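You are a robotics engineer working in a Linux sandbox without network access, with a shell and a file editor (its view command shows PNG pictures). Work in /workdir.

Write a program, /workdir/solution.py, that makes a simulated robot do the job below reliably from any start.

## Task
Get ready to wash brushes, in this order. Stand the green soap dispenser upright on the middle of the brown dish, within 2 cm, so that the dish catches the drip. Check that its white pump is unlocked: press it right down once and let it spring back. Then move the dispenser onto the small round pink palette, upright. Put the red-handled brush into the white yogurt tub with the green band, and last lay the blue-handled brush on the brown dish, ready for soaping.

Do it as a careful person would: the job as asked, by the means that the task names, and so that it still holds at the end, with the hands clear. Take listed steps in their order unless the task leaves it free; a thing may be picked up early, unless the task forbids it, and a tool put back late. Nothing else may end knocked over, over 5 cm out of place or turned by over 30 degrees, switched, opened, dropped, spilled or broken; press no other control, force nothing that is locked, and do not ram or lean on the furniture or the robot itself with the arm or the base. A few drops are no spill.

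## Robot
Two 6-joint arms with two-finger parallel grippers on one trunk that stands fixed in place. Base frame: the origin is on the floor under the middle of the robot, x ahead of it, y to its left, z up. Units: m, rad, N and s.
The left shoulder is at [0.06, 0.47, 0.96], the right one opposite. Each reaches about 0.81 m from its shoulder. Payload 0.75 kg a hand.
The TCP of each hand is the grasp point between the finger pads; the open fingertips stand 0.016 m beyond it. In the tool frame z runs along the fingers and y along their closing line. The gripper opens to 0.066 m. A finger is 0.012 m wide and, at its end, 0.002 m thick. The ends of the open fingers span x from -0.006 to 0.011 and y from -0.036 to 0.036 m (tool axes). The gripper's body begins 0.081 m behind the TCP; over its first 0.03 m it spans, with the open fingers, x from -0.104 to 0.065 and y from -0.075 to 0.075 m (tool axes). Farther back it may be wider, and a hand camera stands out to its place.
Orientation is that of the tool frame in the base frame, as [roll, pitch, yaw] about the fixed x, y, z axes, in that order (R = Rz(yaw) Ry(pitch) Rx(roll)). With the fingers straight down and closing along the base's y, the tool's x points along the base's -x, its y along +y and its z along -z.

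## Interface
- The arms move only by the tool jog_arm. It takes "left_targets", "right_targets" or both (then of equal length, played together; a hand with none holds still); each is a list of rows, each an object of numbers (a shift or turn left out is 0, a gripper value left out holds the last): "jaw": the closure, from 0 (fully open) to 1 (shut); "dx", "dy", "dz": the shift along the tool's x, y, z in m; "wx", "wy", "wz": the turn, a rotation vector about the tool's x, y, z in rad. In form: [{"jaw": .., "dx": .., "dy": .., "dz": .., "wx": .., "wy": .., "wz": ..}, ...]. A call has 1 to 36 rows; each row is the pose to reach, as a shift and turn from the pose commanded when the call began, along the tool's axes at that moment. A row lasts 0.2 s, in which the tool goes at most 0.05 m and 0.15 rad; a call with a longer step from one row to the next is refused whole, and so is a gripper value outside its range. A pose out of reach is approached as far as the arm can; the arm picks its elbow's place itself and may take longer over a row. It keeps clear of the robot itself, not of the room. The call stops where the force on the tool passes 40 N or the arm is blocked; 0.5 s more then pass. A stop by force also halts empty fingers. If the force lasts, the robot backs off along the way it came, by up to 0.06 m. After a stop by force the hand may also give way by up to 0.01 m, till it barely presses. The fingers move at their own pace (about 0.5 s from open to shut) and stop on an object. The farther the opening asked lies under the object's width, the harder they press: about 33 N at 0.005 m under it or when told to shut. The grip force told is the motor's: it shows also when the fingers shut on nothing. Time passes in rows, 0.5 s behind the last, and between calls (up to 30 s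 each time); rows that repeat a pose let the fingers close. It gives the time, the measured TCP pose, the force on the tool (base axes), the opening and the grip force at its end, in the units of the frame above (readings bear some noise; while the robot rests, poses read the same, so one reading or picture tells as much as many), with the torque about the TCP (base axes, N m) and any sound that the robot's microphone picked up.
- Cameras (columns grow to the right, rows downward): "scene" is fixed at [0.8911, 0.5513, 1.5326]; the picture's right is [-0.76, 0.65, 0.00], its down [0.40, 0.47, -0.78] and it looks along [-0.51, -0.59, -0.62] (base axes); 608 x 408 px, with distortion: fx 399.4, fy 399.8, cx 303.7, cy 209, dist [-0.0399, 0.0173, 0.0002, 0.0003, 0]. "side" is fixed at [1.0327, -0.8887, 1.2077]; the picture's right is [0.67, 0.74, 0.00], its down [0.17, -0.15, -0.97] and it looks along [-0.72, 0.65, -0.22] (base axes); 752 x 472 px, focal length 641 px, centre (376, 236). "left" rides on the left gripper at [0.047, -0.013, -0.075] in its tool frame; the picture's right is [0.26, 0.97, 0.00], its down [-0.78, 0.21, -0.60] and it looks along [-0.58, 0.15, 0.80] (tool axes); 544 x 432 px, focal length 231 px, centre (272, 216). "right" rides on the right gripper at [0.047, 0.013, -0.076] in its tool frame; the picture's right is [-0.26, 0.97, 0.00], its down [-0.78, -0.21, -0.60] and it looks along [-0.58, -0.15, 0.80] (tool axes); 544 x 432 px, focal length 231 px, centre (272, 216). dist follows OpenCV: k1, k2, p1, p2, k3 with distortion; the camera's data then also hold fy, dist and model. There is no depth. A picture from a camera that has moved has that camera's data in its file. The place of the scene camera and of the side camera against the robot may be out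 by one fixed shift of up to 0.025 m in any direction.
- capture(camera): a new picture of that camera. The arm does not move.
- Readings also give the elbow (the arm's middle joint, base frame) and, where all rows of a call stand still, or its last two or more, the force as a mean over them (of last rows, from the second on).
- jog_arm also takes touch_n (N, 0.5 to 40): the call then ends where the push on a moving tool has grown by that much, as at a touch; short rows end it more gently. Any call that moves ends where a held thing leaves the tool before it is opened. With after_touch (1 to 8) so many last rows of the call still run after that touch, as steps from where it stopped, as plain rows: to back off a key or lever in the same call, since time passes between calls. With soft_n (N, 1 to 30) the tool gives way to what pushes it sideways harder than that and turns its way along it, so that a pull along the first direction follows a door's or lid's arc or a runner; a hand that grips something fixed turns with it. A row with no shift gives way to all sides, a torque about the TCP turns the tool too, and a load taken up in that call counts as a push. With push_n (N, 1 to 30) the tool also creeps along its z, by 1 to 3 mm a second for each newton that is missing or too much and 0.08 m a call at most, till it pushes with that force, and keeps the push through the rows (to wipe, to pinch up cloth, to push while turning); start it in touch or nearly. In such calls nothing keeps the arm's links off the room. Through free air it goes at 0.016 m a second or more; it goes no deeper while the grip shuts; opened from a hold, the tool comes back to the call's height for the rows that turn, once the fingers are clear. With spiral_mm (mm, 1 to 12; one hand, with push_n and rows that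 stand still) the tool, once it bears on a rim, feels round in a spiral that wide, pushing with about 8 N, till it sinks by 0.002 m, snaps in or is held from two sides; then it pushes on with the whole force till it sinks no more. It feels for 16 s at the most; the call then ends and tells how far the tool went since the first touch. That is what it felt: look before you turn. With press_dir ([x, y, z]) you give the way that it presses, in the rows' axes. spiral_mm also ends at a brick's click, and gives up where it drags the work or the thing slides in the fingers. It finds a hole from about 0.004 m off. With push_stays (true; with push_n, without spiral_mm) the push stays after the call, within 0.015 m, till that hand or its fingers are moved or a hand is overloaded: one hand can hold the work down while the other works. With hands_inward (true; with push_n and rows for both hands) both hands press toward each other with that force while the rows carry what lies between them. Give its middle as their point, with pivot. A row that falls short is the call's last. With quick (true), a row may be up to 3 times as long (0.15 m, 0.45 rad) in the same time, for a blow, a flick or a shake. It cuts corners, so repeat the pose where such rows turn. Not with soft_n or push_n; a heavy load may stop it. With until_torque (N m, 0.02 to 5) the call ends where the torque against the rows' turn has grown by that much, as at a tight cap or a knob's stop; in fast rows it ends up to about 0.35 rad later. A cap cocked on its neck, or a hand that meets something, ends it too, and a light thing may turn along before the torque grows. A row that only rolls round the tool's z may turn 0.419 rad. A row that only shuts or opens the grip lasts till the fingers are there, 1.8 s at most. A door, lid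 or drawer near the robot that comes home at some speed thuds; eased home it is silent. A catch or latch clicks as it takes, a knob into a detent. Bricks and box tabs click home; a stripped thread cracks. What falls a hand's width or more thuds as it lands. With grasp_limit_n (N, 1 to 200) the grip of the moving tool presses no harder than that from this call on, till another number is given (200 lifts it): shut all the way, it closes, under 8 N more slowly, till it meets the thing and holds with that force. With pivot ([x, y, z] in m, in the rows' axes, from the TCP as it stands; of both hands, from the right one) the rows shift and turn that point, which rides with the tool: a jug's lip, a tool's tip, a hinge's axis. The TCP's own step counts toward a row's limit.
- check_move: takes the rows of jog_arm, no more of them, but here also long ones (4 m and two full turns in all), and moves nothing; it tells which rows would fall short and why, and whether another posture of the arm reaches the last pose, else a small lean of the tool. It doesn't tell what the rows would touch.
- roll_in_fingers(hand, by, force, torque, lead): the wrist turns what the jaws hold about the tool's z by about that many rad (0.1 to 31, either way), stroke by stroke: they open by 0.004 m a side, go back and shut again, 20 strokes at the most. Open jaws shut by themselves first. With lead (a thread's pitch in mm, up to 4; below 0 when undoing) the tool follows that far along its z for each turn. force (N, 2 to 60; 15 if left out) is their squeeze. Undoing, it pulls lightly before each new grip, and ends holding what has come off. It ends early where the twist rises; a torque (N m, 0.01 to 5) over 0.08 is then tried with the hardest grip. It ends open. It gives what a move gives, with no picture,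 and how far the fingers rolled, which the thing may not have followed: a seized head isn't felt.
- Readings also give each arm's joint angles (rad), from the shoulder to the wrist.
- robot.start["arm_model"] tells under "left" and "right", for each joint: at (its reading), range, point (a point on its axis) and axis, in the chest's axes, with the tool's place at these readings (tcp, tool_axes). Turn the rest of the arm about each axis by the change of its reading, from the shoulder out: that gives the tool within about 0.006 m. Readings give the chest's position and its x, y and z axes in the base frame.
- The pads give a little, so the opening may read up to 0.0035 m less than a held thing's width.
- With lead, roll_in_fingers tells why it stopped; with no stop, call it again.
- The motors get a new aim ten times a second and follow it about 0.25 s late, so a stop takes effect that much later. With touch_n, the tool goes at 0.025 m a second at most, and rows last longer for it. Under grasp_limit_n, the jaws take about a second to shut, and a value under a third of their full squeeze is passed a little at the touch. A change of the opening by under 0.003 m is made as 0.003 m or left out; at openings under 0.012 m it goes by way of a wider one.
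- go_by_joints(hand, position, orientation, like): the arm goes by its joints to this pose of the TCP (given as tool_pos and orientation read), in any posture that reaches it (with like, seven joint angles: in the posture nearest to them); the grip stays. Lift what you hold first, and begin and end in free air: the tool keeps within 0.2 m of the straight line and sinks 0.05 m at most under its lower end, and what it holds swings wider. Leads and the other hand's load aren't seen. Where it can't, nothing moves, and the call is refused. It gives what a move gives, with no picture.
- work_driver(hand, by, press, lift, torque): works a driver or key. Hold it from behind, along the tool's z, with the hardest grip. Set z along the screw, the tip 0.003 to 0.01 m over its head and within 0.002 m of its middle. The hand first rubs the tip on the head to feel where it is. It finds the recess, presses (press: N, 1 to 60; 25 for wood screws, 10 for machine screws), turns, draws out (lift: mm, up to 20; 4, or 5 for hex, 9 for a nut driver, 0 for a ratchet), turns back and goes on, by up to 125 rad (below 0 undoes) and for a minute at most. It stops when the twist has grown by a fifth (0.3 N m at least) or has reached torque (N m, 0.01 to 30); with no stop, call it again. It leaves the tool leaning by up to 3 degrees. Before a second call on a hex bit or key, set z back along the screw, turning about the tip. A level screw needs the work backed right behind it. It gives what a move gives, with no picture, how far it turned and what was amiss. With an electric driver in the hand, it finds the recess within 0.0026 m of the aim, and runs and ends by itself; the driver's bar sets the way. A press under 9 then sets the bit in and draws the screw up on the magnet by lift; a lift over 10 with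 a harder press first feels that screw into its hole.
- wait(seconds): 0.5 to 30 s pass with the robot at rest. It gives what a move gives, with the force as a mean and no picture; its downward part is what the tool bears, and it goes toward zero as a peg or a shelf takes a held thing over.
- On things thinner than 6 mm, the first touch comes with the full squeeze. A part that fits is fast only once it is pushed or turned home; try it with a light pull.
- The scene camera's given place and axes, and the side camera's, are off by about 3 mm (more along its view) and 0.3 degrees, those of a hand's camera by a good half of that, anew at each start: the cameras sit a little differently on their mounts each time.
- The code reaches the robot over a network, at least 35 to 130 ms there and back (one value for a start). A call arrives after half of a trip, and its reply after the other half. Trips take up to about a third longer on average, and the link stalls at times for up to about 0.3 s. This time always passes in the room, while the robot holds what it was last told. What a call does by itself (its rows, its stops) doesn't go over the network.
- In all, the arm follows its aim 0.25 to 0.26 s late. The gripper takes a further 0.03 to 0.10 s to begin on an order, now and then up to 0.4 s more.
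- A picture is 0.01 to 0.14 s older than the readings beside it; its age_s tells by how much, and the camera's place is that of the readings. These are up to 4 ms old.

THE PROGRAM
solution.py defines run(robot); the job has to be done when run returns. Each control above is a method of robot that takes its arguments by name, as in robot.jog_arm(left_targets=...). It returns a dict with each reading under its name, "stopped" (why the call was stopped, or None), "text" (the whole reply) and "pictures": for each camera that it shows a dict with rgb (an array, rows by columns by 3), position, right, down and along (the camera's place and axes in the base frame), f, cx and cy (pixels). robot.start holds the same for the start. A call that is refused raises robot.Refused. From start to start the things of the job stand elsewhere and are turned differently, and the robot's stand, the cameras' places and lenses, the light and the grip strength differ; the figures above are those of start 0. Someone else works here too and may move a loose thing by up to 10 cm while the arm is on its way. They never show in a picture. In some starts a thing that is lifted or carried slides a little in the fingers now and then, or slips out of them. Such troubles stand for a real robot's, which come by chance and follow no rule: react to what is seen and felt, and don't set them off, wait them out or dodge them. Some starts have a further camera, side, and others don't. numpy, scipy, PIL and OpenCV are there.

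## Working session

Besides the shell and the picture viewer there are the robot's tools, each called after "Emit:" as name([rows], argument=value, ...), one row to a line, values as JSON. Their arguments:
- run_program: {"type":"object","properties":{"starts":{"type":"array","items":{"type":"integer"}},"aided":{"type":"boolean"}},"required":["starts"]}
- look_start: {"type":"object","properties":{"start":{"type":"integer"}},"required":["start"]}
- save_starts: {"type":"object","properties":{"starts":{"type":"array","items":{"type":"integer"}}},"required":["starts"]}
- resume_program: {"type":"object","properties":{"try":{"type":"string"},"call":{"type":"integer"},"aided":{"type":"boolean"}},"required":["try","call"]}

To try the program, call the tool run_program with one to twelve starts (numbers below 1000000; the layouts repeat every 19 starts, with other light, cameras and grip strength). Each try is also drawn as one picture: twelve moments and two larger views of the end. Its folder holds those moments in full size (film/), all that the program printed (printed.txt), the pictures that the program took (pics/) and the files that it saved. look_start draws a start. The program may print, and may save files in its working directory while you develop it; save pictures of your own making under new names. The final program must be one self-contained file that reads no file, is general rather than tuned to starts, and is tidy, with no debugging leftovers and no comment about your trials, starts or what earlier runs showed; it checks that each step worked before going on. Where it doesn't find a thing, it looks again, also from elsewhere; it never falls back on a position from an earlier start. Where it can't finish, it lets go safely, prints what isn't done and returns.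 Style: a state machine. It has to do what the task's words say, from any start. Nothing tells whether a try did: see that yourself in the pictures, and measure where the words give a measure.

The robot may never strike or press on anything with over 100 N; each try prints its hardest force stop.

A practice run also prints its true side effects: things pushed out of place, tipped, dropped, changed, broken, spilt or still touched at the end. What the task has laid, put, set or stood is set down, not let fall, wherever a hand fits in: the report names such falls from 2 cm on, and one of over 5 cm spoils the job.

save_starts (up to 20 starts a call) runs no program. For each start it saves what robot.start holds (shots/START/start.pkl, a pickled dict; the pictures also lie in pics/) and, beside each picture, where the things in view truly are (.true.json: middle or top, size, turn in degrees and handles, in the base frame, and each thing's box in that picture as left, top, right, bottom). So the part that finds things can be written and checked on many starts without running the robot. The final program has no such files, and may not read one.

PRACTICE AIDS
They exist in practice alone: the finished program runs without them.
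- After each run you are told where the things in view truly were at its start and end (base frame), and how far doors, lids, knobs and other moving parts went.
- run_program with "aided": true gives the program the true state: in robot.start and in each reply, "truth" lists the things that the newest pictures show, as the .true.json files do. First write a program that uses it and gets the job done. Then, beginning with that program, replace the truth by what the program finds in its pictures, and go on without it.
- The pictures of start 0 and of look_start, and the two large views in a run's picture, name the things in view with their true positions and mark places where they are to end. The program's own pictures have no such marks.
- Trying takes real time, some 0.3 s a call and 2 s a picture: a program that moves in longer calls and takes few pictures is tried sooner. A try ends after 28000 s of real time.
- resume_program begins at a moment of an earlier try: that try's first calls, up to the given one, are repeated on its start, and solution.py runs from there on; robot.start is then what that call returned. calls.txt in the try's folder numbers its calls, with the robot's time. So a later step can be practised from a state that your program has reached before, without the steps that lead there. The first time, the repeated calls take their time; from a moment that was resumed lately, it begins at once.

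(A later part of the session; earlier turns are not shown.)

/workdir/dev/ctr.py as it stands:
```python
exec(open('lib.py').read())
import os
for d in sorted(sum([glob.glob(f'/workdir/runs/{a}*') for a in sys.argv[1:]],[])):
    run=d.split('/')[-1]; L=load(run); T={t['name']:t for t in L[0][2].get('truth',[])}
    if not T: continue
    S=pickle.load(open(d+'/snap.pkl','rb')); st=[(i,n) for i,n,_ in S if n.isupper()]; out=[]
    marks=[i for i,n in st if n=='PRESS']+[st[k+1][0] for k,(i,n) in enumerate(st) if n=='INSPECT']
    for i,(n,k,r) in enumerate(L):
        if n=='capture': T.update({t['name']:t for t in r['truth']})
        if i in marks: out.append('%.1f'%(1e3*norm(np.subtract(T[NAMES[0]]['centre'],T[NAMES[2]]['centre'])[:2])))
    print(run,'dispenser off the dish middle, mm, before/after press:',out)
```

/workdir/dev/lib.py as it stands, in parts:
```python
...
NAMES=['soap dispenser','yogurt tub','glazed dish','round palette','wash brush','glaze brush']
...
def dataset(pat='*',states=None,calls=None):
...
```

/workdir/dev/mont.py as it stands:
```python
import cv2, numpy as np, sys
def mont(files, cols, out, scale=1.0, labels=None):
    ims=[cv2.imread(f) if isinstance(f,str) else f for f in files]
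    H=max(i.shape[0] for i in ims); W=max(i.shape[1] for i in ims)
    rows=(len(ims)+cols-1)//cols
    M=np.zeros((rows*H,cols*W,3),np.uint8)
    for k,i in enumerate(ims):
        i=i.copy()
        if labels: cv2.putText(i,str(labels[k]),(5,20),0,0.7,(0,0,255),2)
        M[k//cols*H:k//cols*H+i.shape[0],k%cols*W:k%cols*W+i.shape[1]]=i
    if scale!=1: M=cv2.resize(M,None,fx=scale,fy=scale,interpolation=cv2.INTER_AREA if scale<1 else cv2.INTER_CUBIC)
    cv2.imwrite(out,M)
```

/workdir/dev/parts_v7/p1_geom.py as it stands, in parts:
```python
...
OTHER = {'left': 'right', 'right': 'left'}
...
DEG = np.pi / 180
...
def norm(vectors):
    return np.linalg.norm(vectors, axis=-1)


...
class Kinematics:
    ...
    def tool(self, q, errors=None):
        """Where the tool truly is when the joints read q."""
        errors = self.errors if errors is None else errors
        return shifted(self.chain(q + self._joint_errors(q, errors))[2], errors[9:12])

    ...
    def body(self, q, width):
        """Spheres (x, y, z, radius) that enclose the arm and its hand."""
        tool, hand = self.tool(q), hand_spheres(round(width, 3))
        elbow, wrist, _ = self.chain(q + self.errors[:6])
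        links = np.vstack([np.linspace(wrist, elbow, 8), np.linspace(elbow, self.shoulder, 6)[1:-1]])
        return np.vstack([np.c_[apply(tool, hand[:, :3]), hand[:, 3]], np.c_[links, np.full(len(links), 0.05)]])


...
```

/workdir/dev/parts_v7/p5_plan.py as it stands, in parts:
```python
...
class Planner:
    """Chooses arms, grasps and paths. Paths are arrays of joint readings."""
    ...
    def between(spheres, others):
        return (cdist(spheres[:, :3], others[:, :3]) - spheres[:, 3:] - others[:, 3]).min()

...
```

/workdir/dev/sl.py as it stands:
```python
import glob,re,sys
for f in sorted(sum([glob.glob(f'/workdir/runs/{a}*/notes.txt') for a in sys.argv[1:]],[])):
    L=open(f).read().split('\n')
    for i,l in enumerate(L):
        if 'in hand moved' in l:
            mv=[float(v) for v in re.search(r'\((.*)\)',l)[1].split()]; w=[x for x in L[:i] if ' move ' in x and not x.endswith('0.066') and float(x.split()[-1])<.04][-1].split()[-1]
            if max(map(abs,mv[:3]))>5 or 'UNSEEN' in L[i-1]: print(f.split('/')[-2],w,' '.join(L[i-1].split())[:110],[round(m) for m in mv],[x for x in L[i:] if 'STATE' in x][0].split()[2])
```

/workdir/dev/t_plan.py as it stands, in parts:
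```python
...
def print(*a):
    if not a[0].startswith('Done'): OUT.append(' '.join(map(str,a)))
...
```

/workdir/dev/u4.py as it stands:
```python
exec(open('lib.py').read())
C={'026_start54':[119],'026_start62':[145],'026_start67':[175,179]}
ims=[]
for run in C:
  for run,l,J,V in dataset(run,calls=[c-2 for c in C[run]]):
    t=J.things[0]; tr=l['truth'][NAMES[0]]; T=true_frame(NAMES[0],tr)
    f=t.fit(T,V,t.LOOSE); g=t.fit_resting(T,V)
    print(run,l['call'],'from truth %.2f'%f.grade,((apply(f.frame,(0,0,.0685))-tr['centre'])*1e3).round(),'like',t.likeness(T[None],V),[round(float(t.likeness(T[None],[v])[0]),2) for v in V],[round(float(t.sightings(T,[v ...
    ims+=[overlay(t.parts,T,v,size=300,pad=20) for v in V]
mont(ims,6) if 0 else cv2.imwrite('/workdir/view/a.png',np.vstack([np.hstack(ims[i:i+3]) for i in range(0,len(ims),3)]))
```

Emit:
run_program(starts=[109,110,111,112,113,114,115,116,117,118,119,120], aided=true)

```text
start 109: the program ran to its end; ended at 259 s after 172 calls; force stops 0; side effects: none; picture: runs/029_start109/film.png
truly, at the start (base frame, m): soap dispenser middle [0.562, -0.049, 0.848], turned 90.0 degrees; glazed dish middle [0.601, 0.102, 0.793], turned -84.0 degrees; soap dispenser pump middle [0.562, -0.059, 0.938], slid to -0.0 (shut 0.0, open 0.013); round palette middle [0.354, -0.135, 0.786], turned -76.0 degrees; wash brush middle [0.47, 0.28, 0.786], turned 90.0 degrees; yogurt tub middle [0.585, 0.27, 0.844], turned -65.0 degrees; glaze brush middle [0.406, 0.28, 0.786], turned 97.0 degrees
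truly, at the end (base frame, m): soap dispenser middle [0.352, -0.138, 0.861], turned 104.0 degrees; glazed dish middle [0.601, 0.102, 0.793], turned -84.0 degrees; soap dispenser pump middle [0.355, -0.148, 0.95], slid to -0.0 (shut 0.0, open 0.013); round palette middle [0.354, -0.135, 0.786], turned -76.0 degrees; wash brush middle [0.575, 0.254, 0.871], turned 53.0 degrees; yogurt tub middle [0.585, 0.27, 0.844], turned -64.0 degrees; glaze brush middle [0.601, 0.101, 0.811], turned -8.0 degrees
truly, parts that move: soap dispenser pump slides from 0 (shut) to 13 (open) mm: -0 at the start, -0 to 13 on the way, -0 at the end; stickered laptop lid turns from 0 (shut) to 135 (open) degrees: 107 at the start, 107 to 107 on the way, 107 at the end

start 110: the program ran to its end; ended at 262 s after 170 calls; force stops 0; side effects: none; picture: runs/029_start110/film.png
truly, at the start (base frame, m): soap dispenser middle [0.663, -0.175, 0.848], turned 90.0 degrees; glazed dish middle [0.412, -0.021, 0.793], turned -174.0 degrees; soap dispenser pump middle [0.663, -0.185, 0.938], slid to -0.0 (shut 0.0, open 0.013); round palette middle [0.454, -0.196, 0.786], turned 138.0 degrees; wash brush middle [0.407, 0.165, 0.786], turned 95.0 degrees; yogurt tub middle [0.651, 0.063, 0.844], turned 177.0 degrees; glaze brush middle [0.336, 0.185, 0.786], turned 101.0 degrees; string spool middle [0.36, 0.45, 0.818], turned 90.0 degrees
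truly, at the end (base frame, m): soap dispenser middle [0.454, -0.195, 0.861], turned 105.0 degrees; glazed dish middle [0.412, -0.021, 0.793], turned -174.0 degrees; soap dispenser pump middle [0.457, -0.205, 0.95], slid to -0.0 (shut 0.0, open 0.013); round palette middle [0.454, -0.196, 0.786], turned 138.0 degrees; wash brush middle [0.628, 0.053, 0.878], turned 21.0 degrees; yogurt tub middle [0.651, 0.063, 0.844], turned 177.0 degrees; glaze brush middle [0.412, -0.021, 0.811], turned 116.0 degrees; string spool middle [0.36, 0.45, 0.818], turned 90.0 degrees; twine offcut middle [0.46, 0.454, 0.782]; card set middle [0.64, 0.388, 0.819], turned 108.0 degrees; card set middle [0.645, 0.386, 0.822], turned 120.0 degrees; card set middle [0.649, 0.387, 0.825], turned 112.0 degrees; card set middle [0.655, 0.382, 0.828], turned 117.0 degrees; card set middle [0.638, 0.393, 0.816], turned 116.0 degrees; paperback book middle [0.643, 0.364, 0.797], turned 110.0 degrees
truly, parts that move: soap dispenser pump slides from 0 (shut) to 13 (open) mm: -0 at the start, -0 to 13 on the way, -0 at the end; stickered laptop lid turns from 0 (shut) to 135 (open) degrees: 107 at the start, 107 to 107 on the way, 107 at the end

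start 111: the program ran to its end; ended at 287 s after 188 calls; force stops 0; side effects: none; picture: runs/029_start111/film.png
truly, at the start (base frame, m): soap dispenser middle [0.648, -0.228, 0.848], turned 90.0 degrees; glazed dish middle [0.427, -0.005, 0.793], turned 144.0 degrees; soap dispenser pump middle [0.648, -0.238, 0.938], slid to -0.0 (shut 0.0, open 0.013); round palette middle [0.422, -0.191, 0.786], turned -22.0 degrees; wash brush middle [0.463, 0.242, 0.786], turned -102.0 degrees; yogurt tub middle [0.574, 0.206, 0.844], turned 80.0 degrees; glaze brush middle [0.388, 0.212, 0.786], turned 91.0 degrees
truly, at the end (base frame, m): soap dispenser middle [0.423, -0.19, 0.861], turned 104.0 degrees; glazed dish middle [0.427, -0.005, 0.793], turned 144.0 degrees; soap dispenser pump middle [0.425, -0.2, 0.95], slid to -0.0 (shut 0.0, open 0.013); round palette middle [0.422, -0.191, 0.786], turned -22.0 degrees; wash brush middle [0.593, 0.208, 0.871], turned -179.0 degrees; yogurt tub middle [0.574, 0.206, 0.844], turned 80.0 degrees; glaze brush middle [0.426, -0.004, 0.811], turned 121.0 degrees; string spool middle [0.36, 0.45, 0.818], turned 90.0 degrees; twine offcut middle [0.46, 0.454, 0.782]; card set middle [0.64, 0.388, 0.819], turned 108.0 degrees; card set middle [0.645, 0.386, 0.822], turned 120.0 degrees
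truly, parts that move: soap dispenser pump slides from 0 (shut) to 13 (open) mm: -0 at the start, -0 to 13 on the way, -0 at the end; stickered laptop lid turns from 0 (shut) to 135 (open) degrees: 107 at the start, 107 to 107 on the way, 107 at the end
122 Setback: the fingers missed the red brush.

start 112: the program ran to its end; ended at 304 s after 198 calls; force stops 0; side effects: none; picture: runs/029_start112/film.png
truly, at the start (base frame, m): soap dispenser middle [0.549, -0.282, 0.848], turned 90.0 degrees; glazed dish middle [0.567, -0.013, 0.793], turned -140.0 degrees; soap dispenser pump middle [0.549, -0.292, 0.938], slid to -0.0 (shut 0.0, open 0.013); round palette middle [0.386, -0.275, 0.786], turned 116.0 degrees; wash brush middle [0.479, 0.274, 0.786], turned 69.0 degrees; yogurt tub middle [0.624, 0.198, 0.844], turned -118.0 degrees; glaze brush middle [0.335, 0.137, 0.786], turned -78.0 degrees
truly, at the end (base frame, m): soap dispenser middle [0.387, -0.276, 0.861], turned 103.0 degrees; glazed dish middle [0.567, -0.013, 0.793], turned -140.0 degrees; soap dispenser pump middle [0.39, -0.286, 0.95], slid to -0.0 (shut 0.0, open 0.013); round palette middle [0.386, -0.275, 0.786], turned 116.0 degrees; wash brush middle [0.601, 0.189, 0.878], turned 23.0 degrees; yogurt tub middle [0.624, 0.198, 0.844], turned -118.0 degrees; glaze brush middle [0.567, -0.013, 0.811], turned -41.0 degrees; string spool middle [0.36, 0.45, 0.818], turned 90.0 degrees; twine offcut middle [0.46, 0.454, 0.782]
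truly, parts that move: soap dispenser pump slides from 0 (shut) to 13 (open) mm: -0 at the start, -0 to 13 on the way, -0 at the end; stickered laptop lid turns from 0 (shut) to 135 (open) degrees: 107 at the start, 107 to 107 on the way, 107 at the end
160 Setback: stopped in row 8 (left hand): the held thing left the tool; the commanded pose is now the measured one.

start 113: the program ran to its end; ended at 271 s after 183 calls; force stops 0; side effects: none; picture: runs/029_start113/film.png
truly, at the start (base frame, m): soap dispenser middle [0.664, -0.161, 0.848], turned 90.0 degrees; glazed dish middle [0.537, -0.031, 0.793], turned 174.0 degrees; soap dispenser pump middle [0.664, -0.171, 0.938], slid to -0.0 (shut 0.0, open 0.013); round palette middle [0.355, -0.094, 0.786], turned -68.0 degrees; wash brush middle [0.498, 0.258, 0.786], turned -90.0 degrees; yogurt tub middle [0.633, 0.161, 0.844], turned 0.0 degrees; glaze brush middle [0.44, 0.216, 0.786], turned -93.0 degrees
truly, at the end (base frame, m): soap dispenser middle [0.356, -0.095, 0.861], turned 77.0 degrees; glazed dish middle [0.537, -0.031, 0.793], turned 174.0 degrees; soap dispenser pump middle [0.353, -0.104, 0.95], slid to -0.0 (shut 0.0, open 0.013); round palette middle [0.355, -0.094, 0.786], turned -68.0 degrees; wash brush middle [0.625, 0.184, 0.878], turned -68.0 degrees; yogurt tub middle [0.635, 0.16, 0.844], turned 0.0 degrees; glaze brush middle [0.535, -0.031, 0.811], turned -63.0 degrees; string spool middle [0.36, 0.45, 0.818], turned 90.0 degrees; twine offcut middle [0.46, 0.454, 0.782]
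truly, parts that move: soap dispenser pump slides from 0 (shut) to 13 (open) mm: -0 at the start, -0 to 13 on the way, -0 at the end; stickered laptop lid turns from 0 (shut) to 135 (open) degrees: 107 at the start, 107 to 107 on the way, 107 at the end
145 Setback: stopped in row 5 (left hand): the held thing left the tool; the commanded pose is now the measured one.

start 114: the program ran to its end; ended at 345 s after 234 calls; force stops 0; side effects: none; picture: runs/029_start114/film.png
truly, at the start (base frame, m): soap dispenser middle [0.551, -0.283, 0.848], turned 90.0 degrees; glazed dish middle [0.603, -0.036, 0.793], turned -38.0 degrees; soap dispenser pump middle [0.551, -0.293, 0.938], slid to -0.0 (shut 0.0, open 0.013); round palette middle [0.396, -0.176, 0.786], turned -74.0 degrees; wash brush middle [0.462, 0.273, 0.786], turned 91.0 degrees; yogurt tub middle [0.569, 0.213, 0.844], turned 1.0 degrees; glaze brush middle [0.396, 0.159, 0.786], turned 105.0 degrees
truly, at the end (base frame, m): soap dispenser middle [0.397, -0.175, 0.861], turned 117.0 degrees; glazed dish middle [0.603, -0.036, 0.793], turned -38.0 degrees; soap dispenser pump middle [0.402, -0.183, 0.95], slid to -0.0 (shut 0.0, open 0.013); round palette middle [0.397, -0.176, 0.786], turned -74.0 degrees; wash brush middle [0.576, 0.196, 0.871], turned 112.0 degrees; yogurt tub middle [0.569, 0.213, 0.844], turned 1.0 degrees; glaze brush middle [0.603, -0.036, 0.811], turned 46.0 degrees; string spool middle [0.36, 0.45, 0.818], turned 90.0 degrees; twine offcut middle [0.46, 0.454, 0.782]; card set middle [0.64, 0.388, 0.819], turned 108.0 degrees; card set middle [0.645, 0.386, 0.822], turned 120.0 degrees; card set middle [0.649, 0.387, 0.825], turned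 112.0 degrees; card set middle [0.655, 0.382, 0.828], turned 117.0 degrees
truly, parts that move: soap dispenser pump slides from 0 (shut) to 13 (open) mm: -0 at the start, -0 to 13 on the way, -0 at the end; stickered laptop lid turns from 0 (shut) to 135 (open) degrees: 107 at the start, 107 to 107 on the way, 107 at the end

start 115: the program ran to its end; ended at 289 s after 189 calls; force stops 0; side effects: none; picture: runs/029_start115/film.png
truly, at the start (base frame, m): soap dispenser middle [0.538, -0.275, 0.848], turned 90.0 degrees; glazed dish middle [0.616, -0.027, 0.793], turned -104.0 degrees; soap dispenser pump middle [0.538, -0.285, 0.938], slid to -0.0 (shut 0.0, open 0.013); round palette middle [0.463, -0.106, 0.786], turned 168.0 degrees; wash brush middle [0.45, 0.271, 0.786], turned -60.0 degrees; yogurt tub middle [0.615, 0.201, 0.844], turned 21.0 degrees; glaze brush middle [0.331, 0.099, 0.786], turned 85.0 degrees
truly, at the end (base frame, m): soap dispenser middle [0.463, -0.103, 0.861], turned 87.0 degrees; glazed dish middle [0.616, -0.027, 0.793], turned -104.0 degrees; soap dispenser pump middle [0.463, -0.113, 0.95], slid to -0.0 (shut 0.0, open 0.013); round palette middle [0.463, -0.106, 0.786], turned 169.0 degrees; wash brush middle [0.613, 0.222, 0.872], turned -64.0 degrees; yogurt tub middle [0.616, 0.201, 0.844], turned 22.0 degrees; glaze brush middle [0.617, -0.028, 0.811], turned 70.0 degrees; string spool middle [0.36, 0.45, 0.818], turned 90.0 degrees; twine offcut middle [0.46, 0.454, 0.782]; card set middle [0.64, 0.388, 0.819], turned 108.0 degrees; card set middle [0.645, 0.386, 0.822], turned 120.0 degrees; card set middle [0.649, 0.387, 0.825], turned 112.0 degrees; card set middle [0.655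, 0.382, 0.828], turned 117.0 degrees; card set middle [0.638, 0.393, 0.816], turned 116.0 degrees; paperback book middle [0.643, 0.364, 0.797], turned 110.0 degrees
truly, parts that move: soap dispenser pump slides from 0 (shut) to 13 (open) mm: -0 at the start, -0 to 13 on the way, -0 at the end; stickered laptop lid turns from 0 (shut) to 135 (open) degrees: 107 at the start, 107 to 107 on the way, 107 at the end
119 Setback: the red brush has moved.

start 116: the program ran to its end; ended at 269 s after 170 calls; force stops 0; side effects: none; picture: runs/029_start116/film.png
truly, at the start (base frame, m): soap dispenser middle [0.574, -0.322, 0.848], turned 90.0 degrees; glazed dish middle [0.591, -0.112, 0.793], turned 96.0 degrees; soap dispenser pump middle [0.574, -0.332, 0.938], slid to -0.0 (shut 0.0, open 0.013); round palette middle [0.405, -0.243, 0.786], turned 27.0 degrees; wash brush middle [0.474, 0.263, 0.786], turned -175.0 degrees; yogurt tub middle [0.628, 0.094, 0.844], turned 48.0 degrees; glaze brush middle [0.393, 0.1, 0.786], turned 74.0 degrees
truly, at the end (base frame, m): soap dispenser middle [0.406, -0.244, 0.861], turned 90.0 degrees; glazed dish middle [0.591, -0.112, 0.793], turned 96.0 degrees; soap dispenser pump middle [0.406, -0.254, 0.95], slid to -0.0 (shut 0.0, open 0.013); round palette middle [0.405, -0.243, 0.786], turned 27.0 degrees; wash brush middle [0.628, 0.118, 0.878], turned -90.0 degrees; yogurt tub middle [0.629, 0.094, 0.844], turned 48.0 degrees; glaze brush middle [0.594, -0.108, 0.811], turned 29.0 degrees; string spool middle [0.41, 0.4, 0.818], turned 90.0 degrees; twine offcut middle [0.51, 0.404, 0.782]
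truly, parts that move: soap dispenser pump slides from 0 (shut) to 13 (open) mm: -0 at the start, -0 to 13 on the way, -0 at the end; stickered laptop lid turns from 0 (shut) to 135 (open) degrees: 107 at the start, 107 to 107 on the way, 107 at the end

start 117: the program ran to its end; ended at 381 s after 239 calls; force stops 0; side effects: none; picture: runs/029_start117/film.png
truly, at the start (base frame, m): soap dispenser middle [0.507, -0.294, 0.848], turned 90.0 degrees; glazed dish middle [0.61, -0.093, 0.793], turned -52.0 degrees; soap dispenser pump middle [0.507, -0.304, 0.938], slid to -0.0 (shut 0.0, open 0.013); round palette middle [0.376, -0.183, 0.786], turned 47.0 degrees; wash brush middle [0.545, 0.247, 0.786], turned -175.0 degrees; yogurt tub middle [0.645, 0.103, 0.844], turned -175.0 degrees; glaze brush middle [0.37, 0.25, 0.786], turned -115.0 degrees
truly, at the end (base frame, m): soap dispenser middle [0.377, -0.184, 0.861], turned 105.0 degrees; glazed dish middle [0.61, -0.093, 0.793], turned -52.0 degrees; soap dispenser pump middle [0.38, -0.193, 0.95], slid to -0.0 (shut 0.0, open 0.013); round palette middle [0.376, -0.183, 0.786], turned 47.0 degrees; wash brush middle [0.643, 0.129, 0.878], turned -92.0 degrees; yogurt tub middle [0.645, 0.103, 0.844], turned -175.0 degrees; glaze brush middle [0.612, -0.092, 0.811], turned -139.0 degrees; string spool middle [0.36, 0.45, 0.818], turned 90.0 degrees; twine offcut middle [0.46, 0.454, 0.782]; card set middle [0.64, 0.388, 0.819], turned 108.0 degrees; card set middle [0.645, 0.386, 0.822], turned 120.0 degrees; card set middle [0.649, 0.387, 0.825], turned 112.0 degrees; card set middle [0.655, 0.383, 0.828], turned 117.0 degrees; card set middle [0.638, 0.393, 0.816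], turned 116.0 degrees
truly, parts that move: soap dispenser pump slides from 0 (shut) to 13 (open) mm: -0 at the start, -0 to 13 on the way, -0 at the end; stickered laptop lid turns from 0 (shut) to 135 (open) degrees: 107 at the start, 107 to 107 on the way, 107 at the end
201 Setback: stopped in row 9 (right hand): the held thing left the tool; the commanded pose is now the measured one.

start 118: the program ran to its end; ended at 277 s after 187 calls; force stops 0; side effects: none; picture: runs/029_start118/film.png
truly, at the start (base frame, m): soap dispenser middle [0.672, -0.128, 0.848], turned 90.0 degrees; glazed dish middle [0.519, -0.017, 0.793], turned -93.0 degrees; soap dispenser pump middle [0.672, -0.138, 0.938], slid to -0.0 (shut 0.0, open 0.013); round palette middle [0.531, -0.188, 0.786], turned 15.0 degrees; wash brush middle [0.468, 0.243, 0.786], turned 96.0 degrees; yogurt tub middle [0.568, 0.133, 0.844], turned 88.0 degrees; glaze brush middle [0.423, 0.026, 0.786], turned -90.0 degrees
truly, at the end (base frame, m): soap dispenser middle [0.533, -0.188, 0.861], turned 104.0 degrees; glazed dish middle [0.519, -0.017, 0.793], turned -93.0 degrees; soap dispenser pump middle [0.536, -0.197, 0.95], slid to -0.0 (shut 0.0, open 0.013); round palette middle [0.531, -0.188, 0.786], turned 15.0 degrees; wash brush middle [0.563, 0.11, 0.877], turned 85.0 degrees; yogurt tub middle [0.568, 0.133, 0.844], turned 87.0 degrees; glaze brush middle [0.522, -0.019, 0.811], turned -46.0 degrees; string spool middle [0.36, 0.45, 0.818], turned 90.0 degrees; twine offcut middle [0.46, 0.454, 0.782]; card set middle [0.64, 0.388, 0.819], turned 108.0 degrees; card set middle [0.645, 0.386, 0.822], turned 120.0 degrees
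truly, parts that move: soap dispenser pump slides from 0 (shut) to 13 (open) mm: -0 at the start, -0 to 13 on the way, -0 at the end; stickered laptop lid turns from 0 (shut) to 135 (open) degrees: 107 at the start, 107 to 107 on the way, 107 at the end

start 119: the program ran to its end; ended at 303 s after 200 calls; force stops 0; side effects: none; picture: runs/029_start119/film.png
truly, at the start (base frame, m): soap dispenser middle [0.64, -0.223, 0.848], turned 90.0 degrees; glazed dish middle [0.597, 0.041, 0.793], turned 9.0 degrees; soap dispenser pump middle [0.64, -0.233, 0.938], slid to -0.0 (shut 0.0, open 0.013); round palette middle [0.431, -0.13, 0.786], turned 159.0 degrees; wash brush middle [0.422, 0.333, 0.786], turned -8.0 degrees; yogurt tub middle [0.597, 0.21, 0.844], turned 92.0 degrees; glaze brush middle [0.358, 0.143, 0.786], turned 122.0 degrees; string spool middle [0.36, 0.5, 0.818], turned 90.0 degrees
truly, at the end (base frame, m): soap dispenser middle [0.432, -0.131, 0.861], turned 106.0 degrees; glazed dish middle [0.597, 0.041, 0.793], turned 9.0 degrees; soap dispenser pump middle [0.434, -0.141, 0.95], slid to -0.0 (shut 0.0, open 0.013); round palette middle [0.431, -0.13, 0.786], turned 159.0 degrees; wash brush middle [0.574, 0.202, 0.878], turned 21.0 degrees; yogurt tub middle [0.597, 0.21, 0.844], turned 92.0 degrees; glaze brush middle [0.6, 0.042, 0.811], turned -15.0 degrees; string spool middle [0.36, 0.5, 0.818], turned 90.0 degrees
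truly, parts that move: soap dispenser pump slides from 0 (shut) to 13 (open) mm: -0 at the start, -0 to 13 on the way, -0 at the end; stickered laptop lid turns from 0 (shut) to 135 (open) degrees: 107 at the start, 107 to 107 on the way, 107 at the end

start 120: the program ran to its end; ended at 266 s after 178 calls; force stops 0; side effects: none; picture: runs/029_start120/film.png
truly, at the start (base frame, m): soap dispenser middle [0.478, -0.219, 0.848], turned 90.0 degrees; glazed dish middle [0.605, -0.046, 0.793], turned 19.0 degrees; soap dispenser pump middle [0.478, -0.229, 0.938], slid to -0.0 (shut 0.0, open 0.013); round palette middle [0.364, -0.216, 0.786], turned -98.0 degrees; wash brush middle [0.474, 0.157, 0.786], turned 88.0 degrees; yogurt tub middle [0.643, 0.163, 0.844], turned 91.0 degrees; glaze brush middle [0.331, 0.194, 0.786], turned -108.0 degrees
truly, at the end (base frame, m): soap dispenser middle [0.364, -0.216, 0.861], turned 89.0 degrees; glazed dish middle [0.605, -0.046, 0.793], turned 19.0 degrees; soap dispenser pump middle [0.364, -0.226, 0.95], slid to -0.0 (shut 0.0, open 0.013); round palette middle [0.364, -0.216, 0.786], turned -98.0 degrees; wash brush middle [0.643, 0.137, 0.878], turned 90.0 degrees; yogurt tub middle [0.644, 0.162, 0.844], turned 90.0 degrees; glaze brush middle [0.605, -0.047, 0.811], turned -48.0 degrees; string spool middle [0.36, 0.45, 0.818], turned 90.0 degrees; twine offcut middle [0.46, 0.454, 0.782]; card set middle [0.64, 0.388, 0.819], turned 108.0 degrees
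truly, parts that move: soap dispenser pump slides from 0 (shut) to 13 (open) mm: -0 at the start, -0 to 13 on the way, -0 at the end; stickered laptop lid turns from 0 (shut) to 135 (open) degrees: 107 at the start, 107 to 107 on the way, 107 at the end
```

```bash
cd /workdir/dev; export OMP_NUM_THREADS=1; python sm.py 029 | grep "^0" | cut -c1-200; python sl.py 029; python ctr.py 029 | cut -d' ' -f10- | tr '\n' ' '; awk '$1>=100 && $1<=160' ../runs/029_start114/notes.txt | grep "STATE\|TRUE\|soap" | cut -c1-150 | head -20
```

```text
029_start109 Ltcas|Lpi|Ltcas|Ltcas|Ltcas|k wall=458,239MB so0.66 yo0.84 br0.87 pi0.71 re0.75 bl0.76
029_start110 Rtcas|Rpi|Rtcas|Ltcas|Ltcas|k wall=449,231MB so0.64 yo0.66 br0.93 pi0.79 re0.93 bl0.69
029_start111 Rtcas|Lpi|Rtcas|LtR?Ltcas|Ltcas|k wall=479,234MB so0.81 yo0.81 br0.93 pi0.77 re0.77 bl0.92
029_start112 Rtcas|Rpi|Rtcas|Ltcas|LtLtcR?Ltcas|k wall=528,249MB so0.65 yo0.67 br1.00 pi0.72 re0.84 bl0.63
029_start113 Rtcas|Rpi|Ltcas|Ltcas|LtcR?Ltcas|k wall=470,233MB so0.68 yo0.87 br0.92 pi0.69 re0.84 bl0.84
029_start114 Rtcas|Rpi|RtcacaRtcas|LtcasLtcas|LtcasRtcas|k wall=603,235MB so0.68 yo0.72 br0.77 pi0.74 re0.70 bl0.80
029_start115 Rtcacas|Rpi|Rtcas|LtR?Ltcas|Rtcacas|k wall=510,232MB so0.65 yo0.57 br0.85 pi0.68 re0.74 bl0.87
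029_start116 Rtcas|Rpi|Rtcas|Ltcas|Rtcas|k wall=457,230MB so0.66 yo0.79 br0.77 pi0.76 re0.79 bl0.98
029_start117 Rtcas|Rpi|Rtcas|LtcasLtcas|LtcasRtcR?Rtcas|k wall=653,239MB so0.74 yo0.58 br0.91 pi0.62 re0.72 bl0.96
029_start118 Rtcas|Rpi|Rtcas|LtcasLtcas|Ltcas|k wall=494,234MB so0.67 yo0.67 br0.75 pi0.80 re0.80 bl0.89
029_start119 Rtcas|Lpi|Rtcas|Ltcas|LtcasLtcas|k wall=532,228MB so0.80 yo0.83 br0.83 pi0.81 re0.94 bl0.85
029_start120 Rtcas|Rpi|Rtcas|Ltcas|Ltcas|k wall=469,231MB so0.73 yo0.69 br0.86 pi0.71 re0.99 bl0.96
029_start112 0.0126 133 find red brush 0.84 (611.5 178.2 1015.4) yaw 12 tilt 94.1 err (4.5 -2.8 -2.6) tyaw 12.0 ttilt 94 [4, -8, 0, -68, -24, -40] SET_DOWN
029_start114 0.0186 91 find soap dispenser 0.71 (603.6 -42.0 859.8) yaw -124 tilt 3.4 err (1.6 -3.0 4.8) tyaw 75.0 ttilt 2 [4, -9, -44, -11, -50, -342] CARRY
029_start114 0.0181 105 find soap dispenser 0.91 (401.3 -191.2 862.6) yaw -73 tilt 5.5 err (6.3 -13.2 -14.4) tyaw 116.0 ttilt 2 [-1, -8, -18, 73, 66, 109] CHOOSE
029_start115 0.011 141 find red brush 0.96 (611.5 218.5 1016.7) yaw -66 tilt 90.4 err (0.5 -3.5 -0.3) tyaw -66.0 ttilt 76 [5, 2, -1, 9, -17, 10] SET_DOWN
['1.0', '1.0'] ['1.0', '1.0'] ['2.2', '2.2'] ['1.0', '1.0'] ['1.4', '1.4'] ['3.2', '3.2'] ['3.2', '3.2'] ['3.0', '3.0'] ['1.4', '1.4'] ['3.0', '3.0'] ['2.0', '2.0'] ['1.0', '1.0'] 102 STATE AIM t=153 cpu=31 wall=306
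103     TRUE soap dispenser [0.395, -0.178, 0.877] 116.0 2 [0.808, 0.947] None
105   find soap dispenser 0.91  (401.3 -191.2 862.6) yaw -73 tilt 5.5 err (6.3 -13.2 -14.4) tyaw 116.0 ttilt 2
107 STATE CHOOSE t=159 cpu=31 wall=315
107 STATE TAKE t=159 cpu=32 wall=315
110     TRUE soap dispenser [0.399, -0.175, 0.861] 114.0 0 [0.792, 0.929] None
111   find soap dispenser 0.94  (398.8 -177.0 860.5) yaw -69 tilt 0.0 err (-0.2 -2.0 -0.5) tyaw 114.0 ttilt 0
115   find soap dispenser 0.74  (399.7 -180.1 860.5) yaw -81 tilt 0.0 err (0.7 -5.1 -0.5) tyaw 114.0 ttilt 0
116 STATE CARRY t=170 cpu=33 wall=332
117 STATE AIM t=172 cpu=33 wall=334
118     TRUE soap dispenser [0.396, -0.177, 0.879] 117.0 3 [0.809, 0.95] None
120   find soap dispenser 0.85  (395.3 -176.7 881.0) yaw -67 tilt 0.9 err (-0.7 0.3 2.0) tyaw 117.0 ttilt 3
120 STATE SET_DOWN t=172 cpu=33 wall=336
125     TRUE soap dispenser [0.398, -0.176, 0.861] 117.0 1 [0.792, 0.931] None
131   find soap dispenser 0.93  (397.5 -175.8 860.5) yaw -63 tilt 0.0 err (0.5 -0.8 -0.5) tyaw 117.0 ttilt 0
131 STATE CHOOSE t=183 cpu=34 wall=352
131 STATE CHOOSE t=183 cpu=34 wall=352
131 STATE TAKE t=183 cpu=49 wall=377
135   find soap dispenser 0.99  (397.6 -176.2 860.5) yaw -65 tilt 0.0 err (0.6 -1.2 -0.5) tyaw 117.0 ttilt 0
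140 STATE CARRY t=218 cpu=50 wall=417
```

```bash
cd /workdir/dev; export OMP_NUM_THREADS=1; python mkset.py 029_start114 & python mkset.py 028_start108; wait; sed -i "s/^C={/C={'029_start114':[91,105],'028_start108':[89,103],/" u3.py; sed -i "s/^C=.*/C={'029_start114':[91,105]}/" u4.py; python u4.py
```

```text
029_start114 39 
028_start108 39 
029_start114 89 from truth 0.88 [ 1. -3.  1.] like [0.8118] [0.25, 0.87, 0.0] [0.05, 1.0, 0.0] rest 0.85
029_start114 103 from truth 0.84 [-0. -1.  0.] like [0.8177] [0.0, 0.81, 0.04] [0.0, 1.0, 0.0] rest 0.84
```

View /workdir/view/a.png

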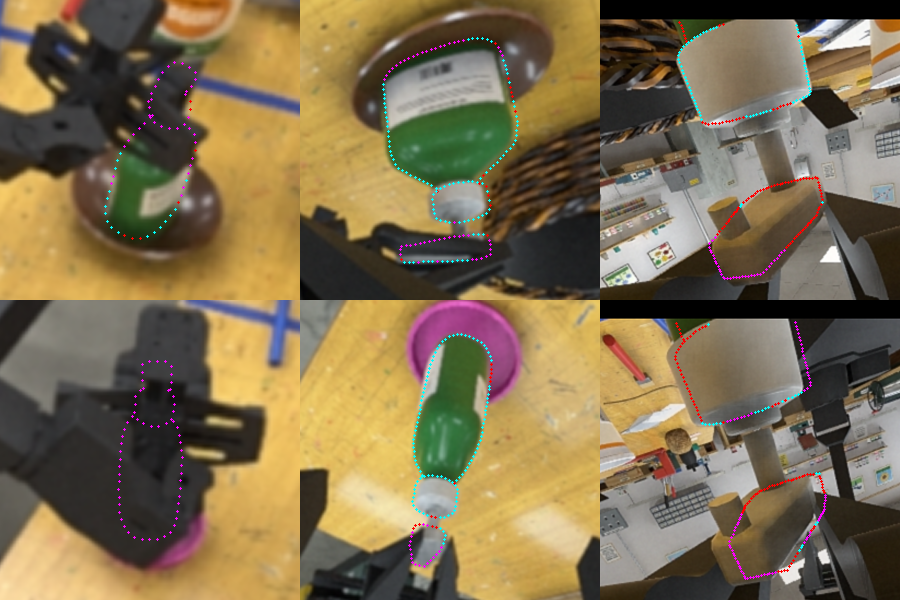

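```bash
cd /workdir/dev; export OMP_NUM_THREADS=1; cat > k4.py <<'EOF'
exec(open('lib.py').read())
import collections
out=collections.defaultdict(list)
for run,l,J,V in dataset(sys.argv[1],states=['AI']):
    r=[r for r in l['views'] if r['camera']!='scene' and r['width']<.04]
    if not r: continue
    r=r[0]; tool=J.arms[r['camera']].kinematics.tool(r['q']); t=min([J.things[k] for k in (0,4,5)],key=lambda t:norm(np.array(l['truth'][NAMES[J.things.index(t)]]['centre'])-tool[:3,3]))
    c=np.array(l['truth'][NAMES[J.things.index(t)]]['centre']); ray=np.c_[np.linspace(c,V[0].frame[:3,3],40)[2:],np.zeros(38)]
    o=OTHER[r['camera']]; d=Planner.between(ray,J.arms[o].kinematics.body(*r['qs'][o])); d2=Planner.between(ray,J.arms[r['camera']].kinematics.body(*r['qs'][r['camera']]))
    eye=[v for v in V if v.camera==o][0].frame[:3,3]; ang=np.arccos((eye-c)@(V[0].frame[:3,3]-c)/norm(eye-c)/norm(V[0].frame[:3,3]-c))/DEG
    out[run].append('%s%s %3.0f/%3.0f/%2.0f'%(t.name[0],r['camera'][0].upper(),d*1e3,d2*1e3,ang))
for k,v in out.items(): print(k,' | '.join(v))
EOF
python k4.py "02[7-9]*"; cat t_plan.py
```

```text
027_start88 sR 232/  1/105 | sR 235/-24/105 | rL 286/ 73/53 | rL 120/ 37/36 | bR 303/ 76/104
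027_start89 sR  98/ 19/40 | sR 112/ 15/42 | rL 388/ 49/101 | bL 226/ 16/99 | bL 201/ 50/82
027_start90 sL 302/ 11/99 | sL 231/ -5/95 | rL 371/ -7/105 | bL 218/ 11/97
027_start91 sR 214/ 11/91 | sR 290/ 15/80 | rL 191/ 53/92 | bL 197/ 23/77
027_start92 sR 192/ 25/76 | sR 258/ 28/69 | rL 374/ 32/109 | bL 171/ 94/67
027_start93 sR 181/  2/67 | sR 298/ 11/55 | rL 183/ 22/87 | bR 162/ 38/59
027_start95 sR 215/  2/88 | sR 295/-12/90 | rL 181/ 47/71 | rL  97/ 34/34 | bL 128/ 44/50 | bR 297/  8/90
027_start96 sR 151/ 30/57 | sR 144/ 28/52 | rL 379/ 29/101 | bR  95/132/44 | bR  98/131/39
027_start97 sR 103/ 25/41 | sR 156/ 29/41 | rL 211/  5/108 | bR  52/ 72/25
028_start108 sR 125/ 15/46 | sR 332/ 42/62 | sR 141/ 49/50 | rL 215/-16/89 | rL 365/ 36/89 | bL 213/  5/88 | bL 199/ 55/75
029_start114 sR 214/-20/86 | sR 287/-19/76 | sR 230/-35/90 | sR 226/-30/90 | rL 226/ 47/60 | rL  28/ 37/23 | bL  97/ 48/39 | bR 300/ -3/92
"""Runs the whole state machine on a kinematic mock with perfect perception."""
exec(open('lib.py').read())
class Mock:
    Refused=Refused
    def __init__(s,start): s.start=start; s.r=dict(start); s.K=kins(start); s.n=0; s.rows=0
    def go_by_joints(s,**k): return dict(s.r,stopped=None,text='')
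def fake_follow(self,path,pace=0.03,learn=True,width=None):
    T=self.kinematics.chain(path[-1])[2]; r=self.link.readings; self.link.robot.n+=1
    r[self.hand+'_tool_pos']=T[:3,3]; r[self.hand+'_orientation']=Rotation.from_matrix(T[:3,:3]).as_euler('xyz')
    if width is not None: r[self.hand+'_grip_width']=width
Arm.follow=fake_follow
def fake_grip(self,w,squeeze=False): t=J.step.thing if squeeze else 0; self.link.readings[self.hand+'_grip_width']=t.width_at(apply(inverse(t.frame),self.tool[:3,3])) if squeeze else w
Arm.grip=fake_grip
Job.view=lambda *a:None
import warnings; warnings.simplefilter('ignore')
def find(self,*a,**k): self.seen=True; return 1
Thing.find=Load.find_in_hand=find; Brush.map_decoys=lambda *a:0; PutIn.find_result=lambda *a:1; Dispenser.pump_is_up=lambda *a:True
def mc(self,v): self.table=CELLS[...,0]>.3
Room.map_clutter=mc; Room.carve=lambda *a:0
OUT=[]
_take=Job.take
def take(self):
    p=self.plan; t=self.to_do[0].thing; K=p.arm.kinematics
    hs=[apply(K.tool(q)@inverse(p.grasp),t.skin)[:,2].min()-TABLE_Z for q in p.carry]
    OUT.append('%s:%s x%.0f p%.0f>%.0f h%.0f m%.2f'%(t.name[:1],p.arm.hand[0].upper(),p.grasp[0,3]*1e3 if t.name[0]!='s' else heading(p.grasp[:,2])/DEG+1000,-np.arcsin(K.tool(p.approach[-1])[2,2])/DEG,-np.arcsin(K.tool(p.retreat[0])[2,2])/DEG,max(hs)*1e3,min(K.margins(q).min() for q in p.carry)))
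    return _take(self)
Job.take=take
def press(self):
    p=self.plan; OUT.append('P:%s p%.0f'%(p.arm.hand[0].upper(),-np.arcsin(p.grasp[2,2])/DEG)); self.draw_near(0); self.finish_step(); return State.CHOOSE
Job.press=press
_lo=Planner.lookout
def lookout(self,plan,target,e=False):
    p=_lo(self,plan,target,e)
    if p is None or np.allclose(p[-1],self.arms[OTHER[plan.arm.hand]].rest): OUT.append('nolook')
    return p
Planner.lookout=lookout
import builtins
def print(*a):
    if not a[0].startswith('Done'): OUT.append(' '.join(map(str,a)))
def setup(i,jit):
    global J
    T=truth(i%40); J=Job(Mock(shot(i%40))); rng=np.random.default_rng(i)
    for t,n in zip(J.things,NAMES):
        d=T[n]; c=np.array(d['centre']); t.seen=True
        t.frame=pose(rot_z((d['yaw']+(180 if n==NAMES[0] else 0))*DEG*(t.turns>1)),[*c[:2],TABLE_Z])@t.rests[0]
    for t in J.things if jit else []:
        for _ in range(30):
            a=rng.uniform(0,7); F=nudged(t.frame,np.r_[jit*rng.uniform(.3,1)*rot_z(a)[:,0],0,0,rng.normal()*.4])
            sk=apply(F,t.skin)
            if J.room.gaps(sk,[t]).min()>.015 and F[0,3]>.34 and F[0,3]<.7: t.frame=F; break
    return J
if __name__=='__main__':
  jit=float(sys.argv[1])
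  for i in eval(sys.argv[2]):
    if len(truth(i%40))<7: continue
    setup(i,jit); OUT.clear(); t0=time.time(); J.run()
    builtins.print(i,'%.0fs'%(time.time()-t0),' | '.join(dict.fromkeys(OUT))[:420],flush=True)
```

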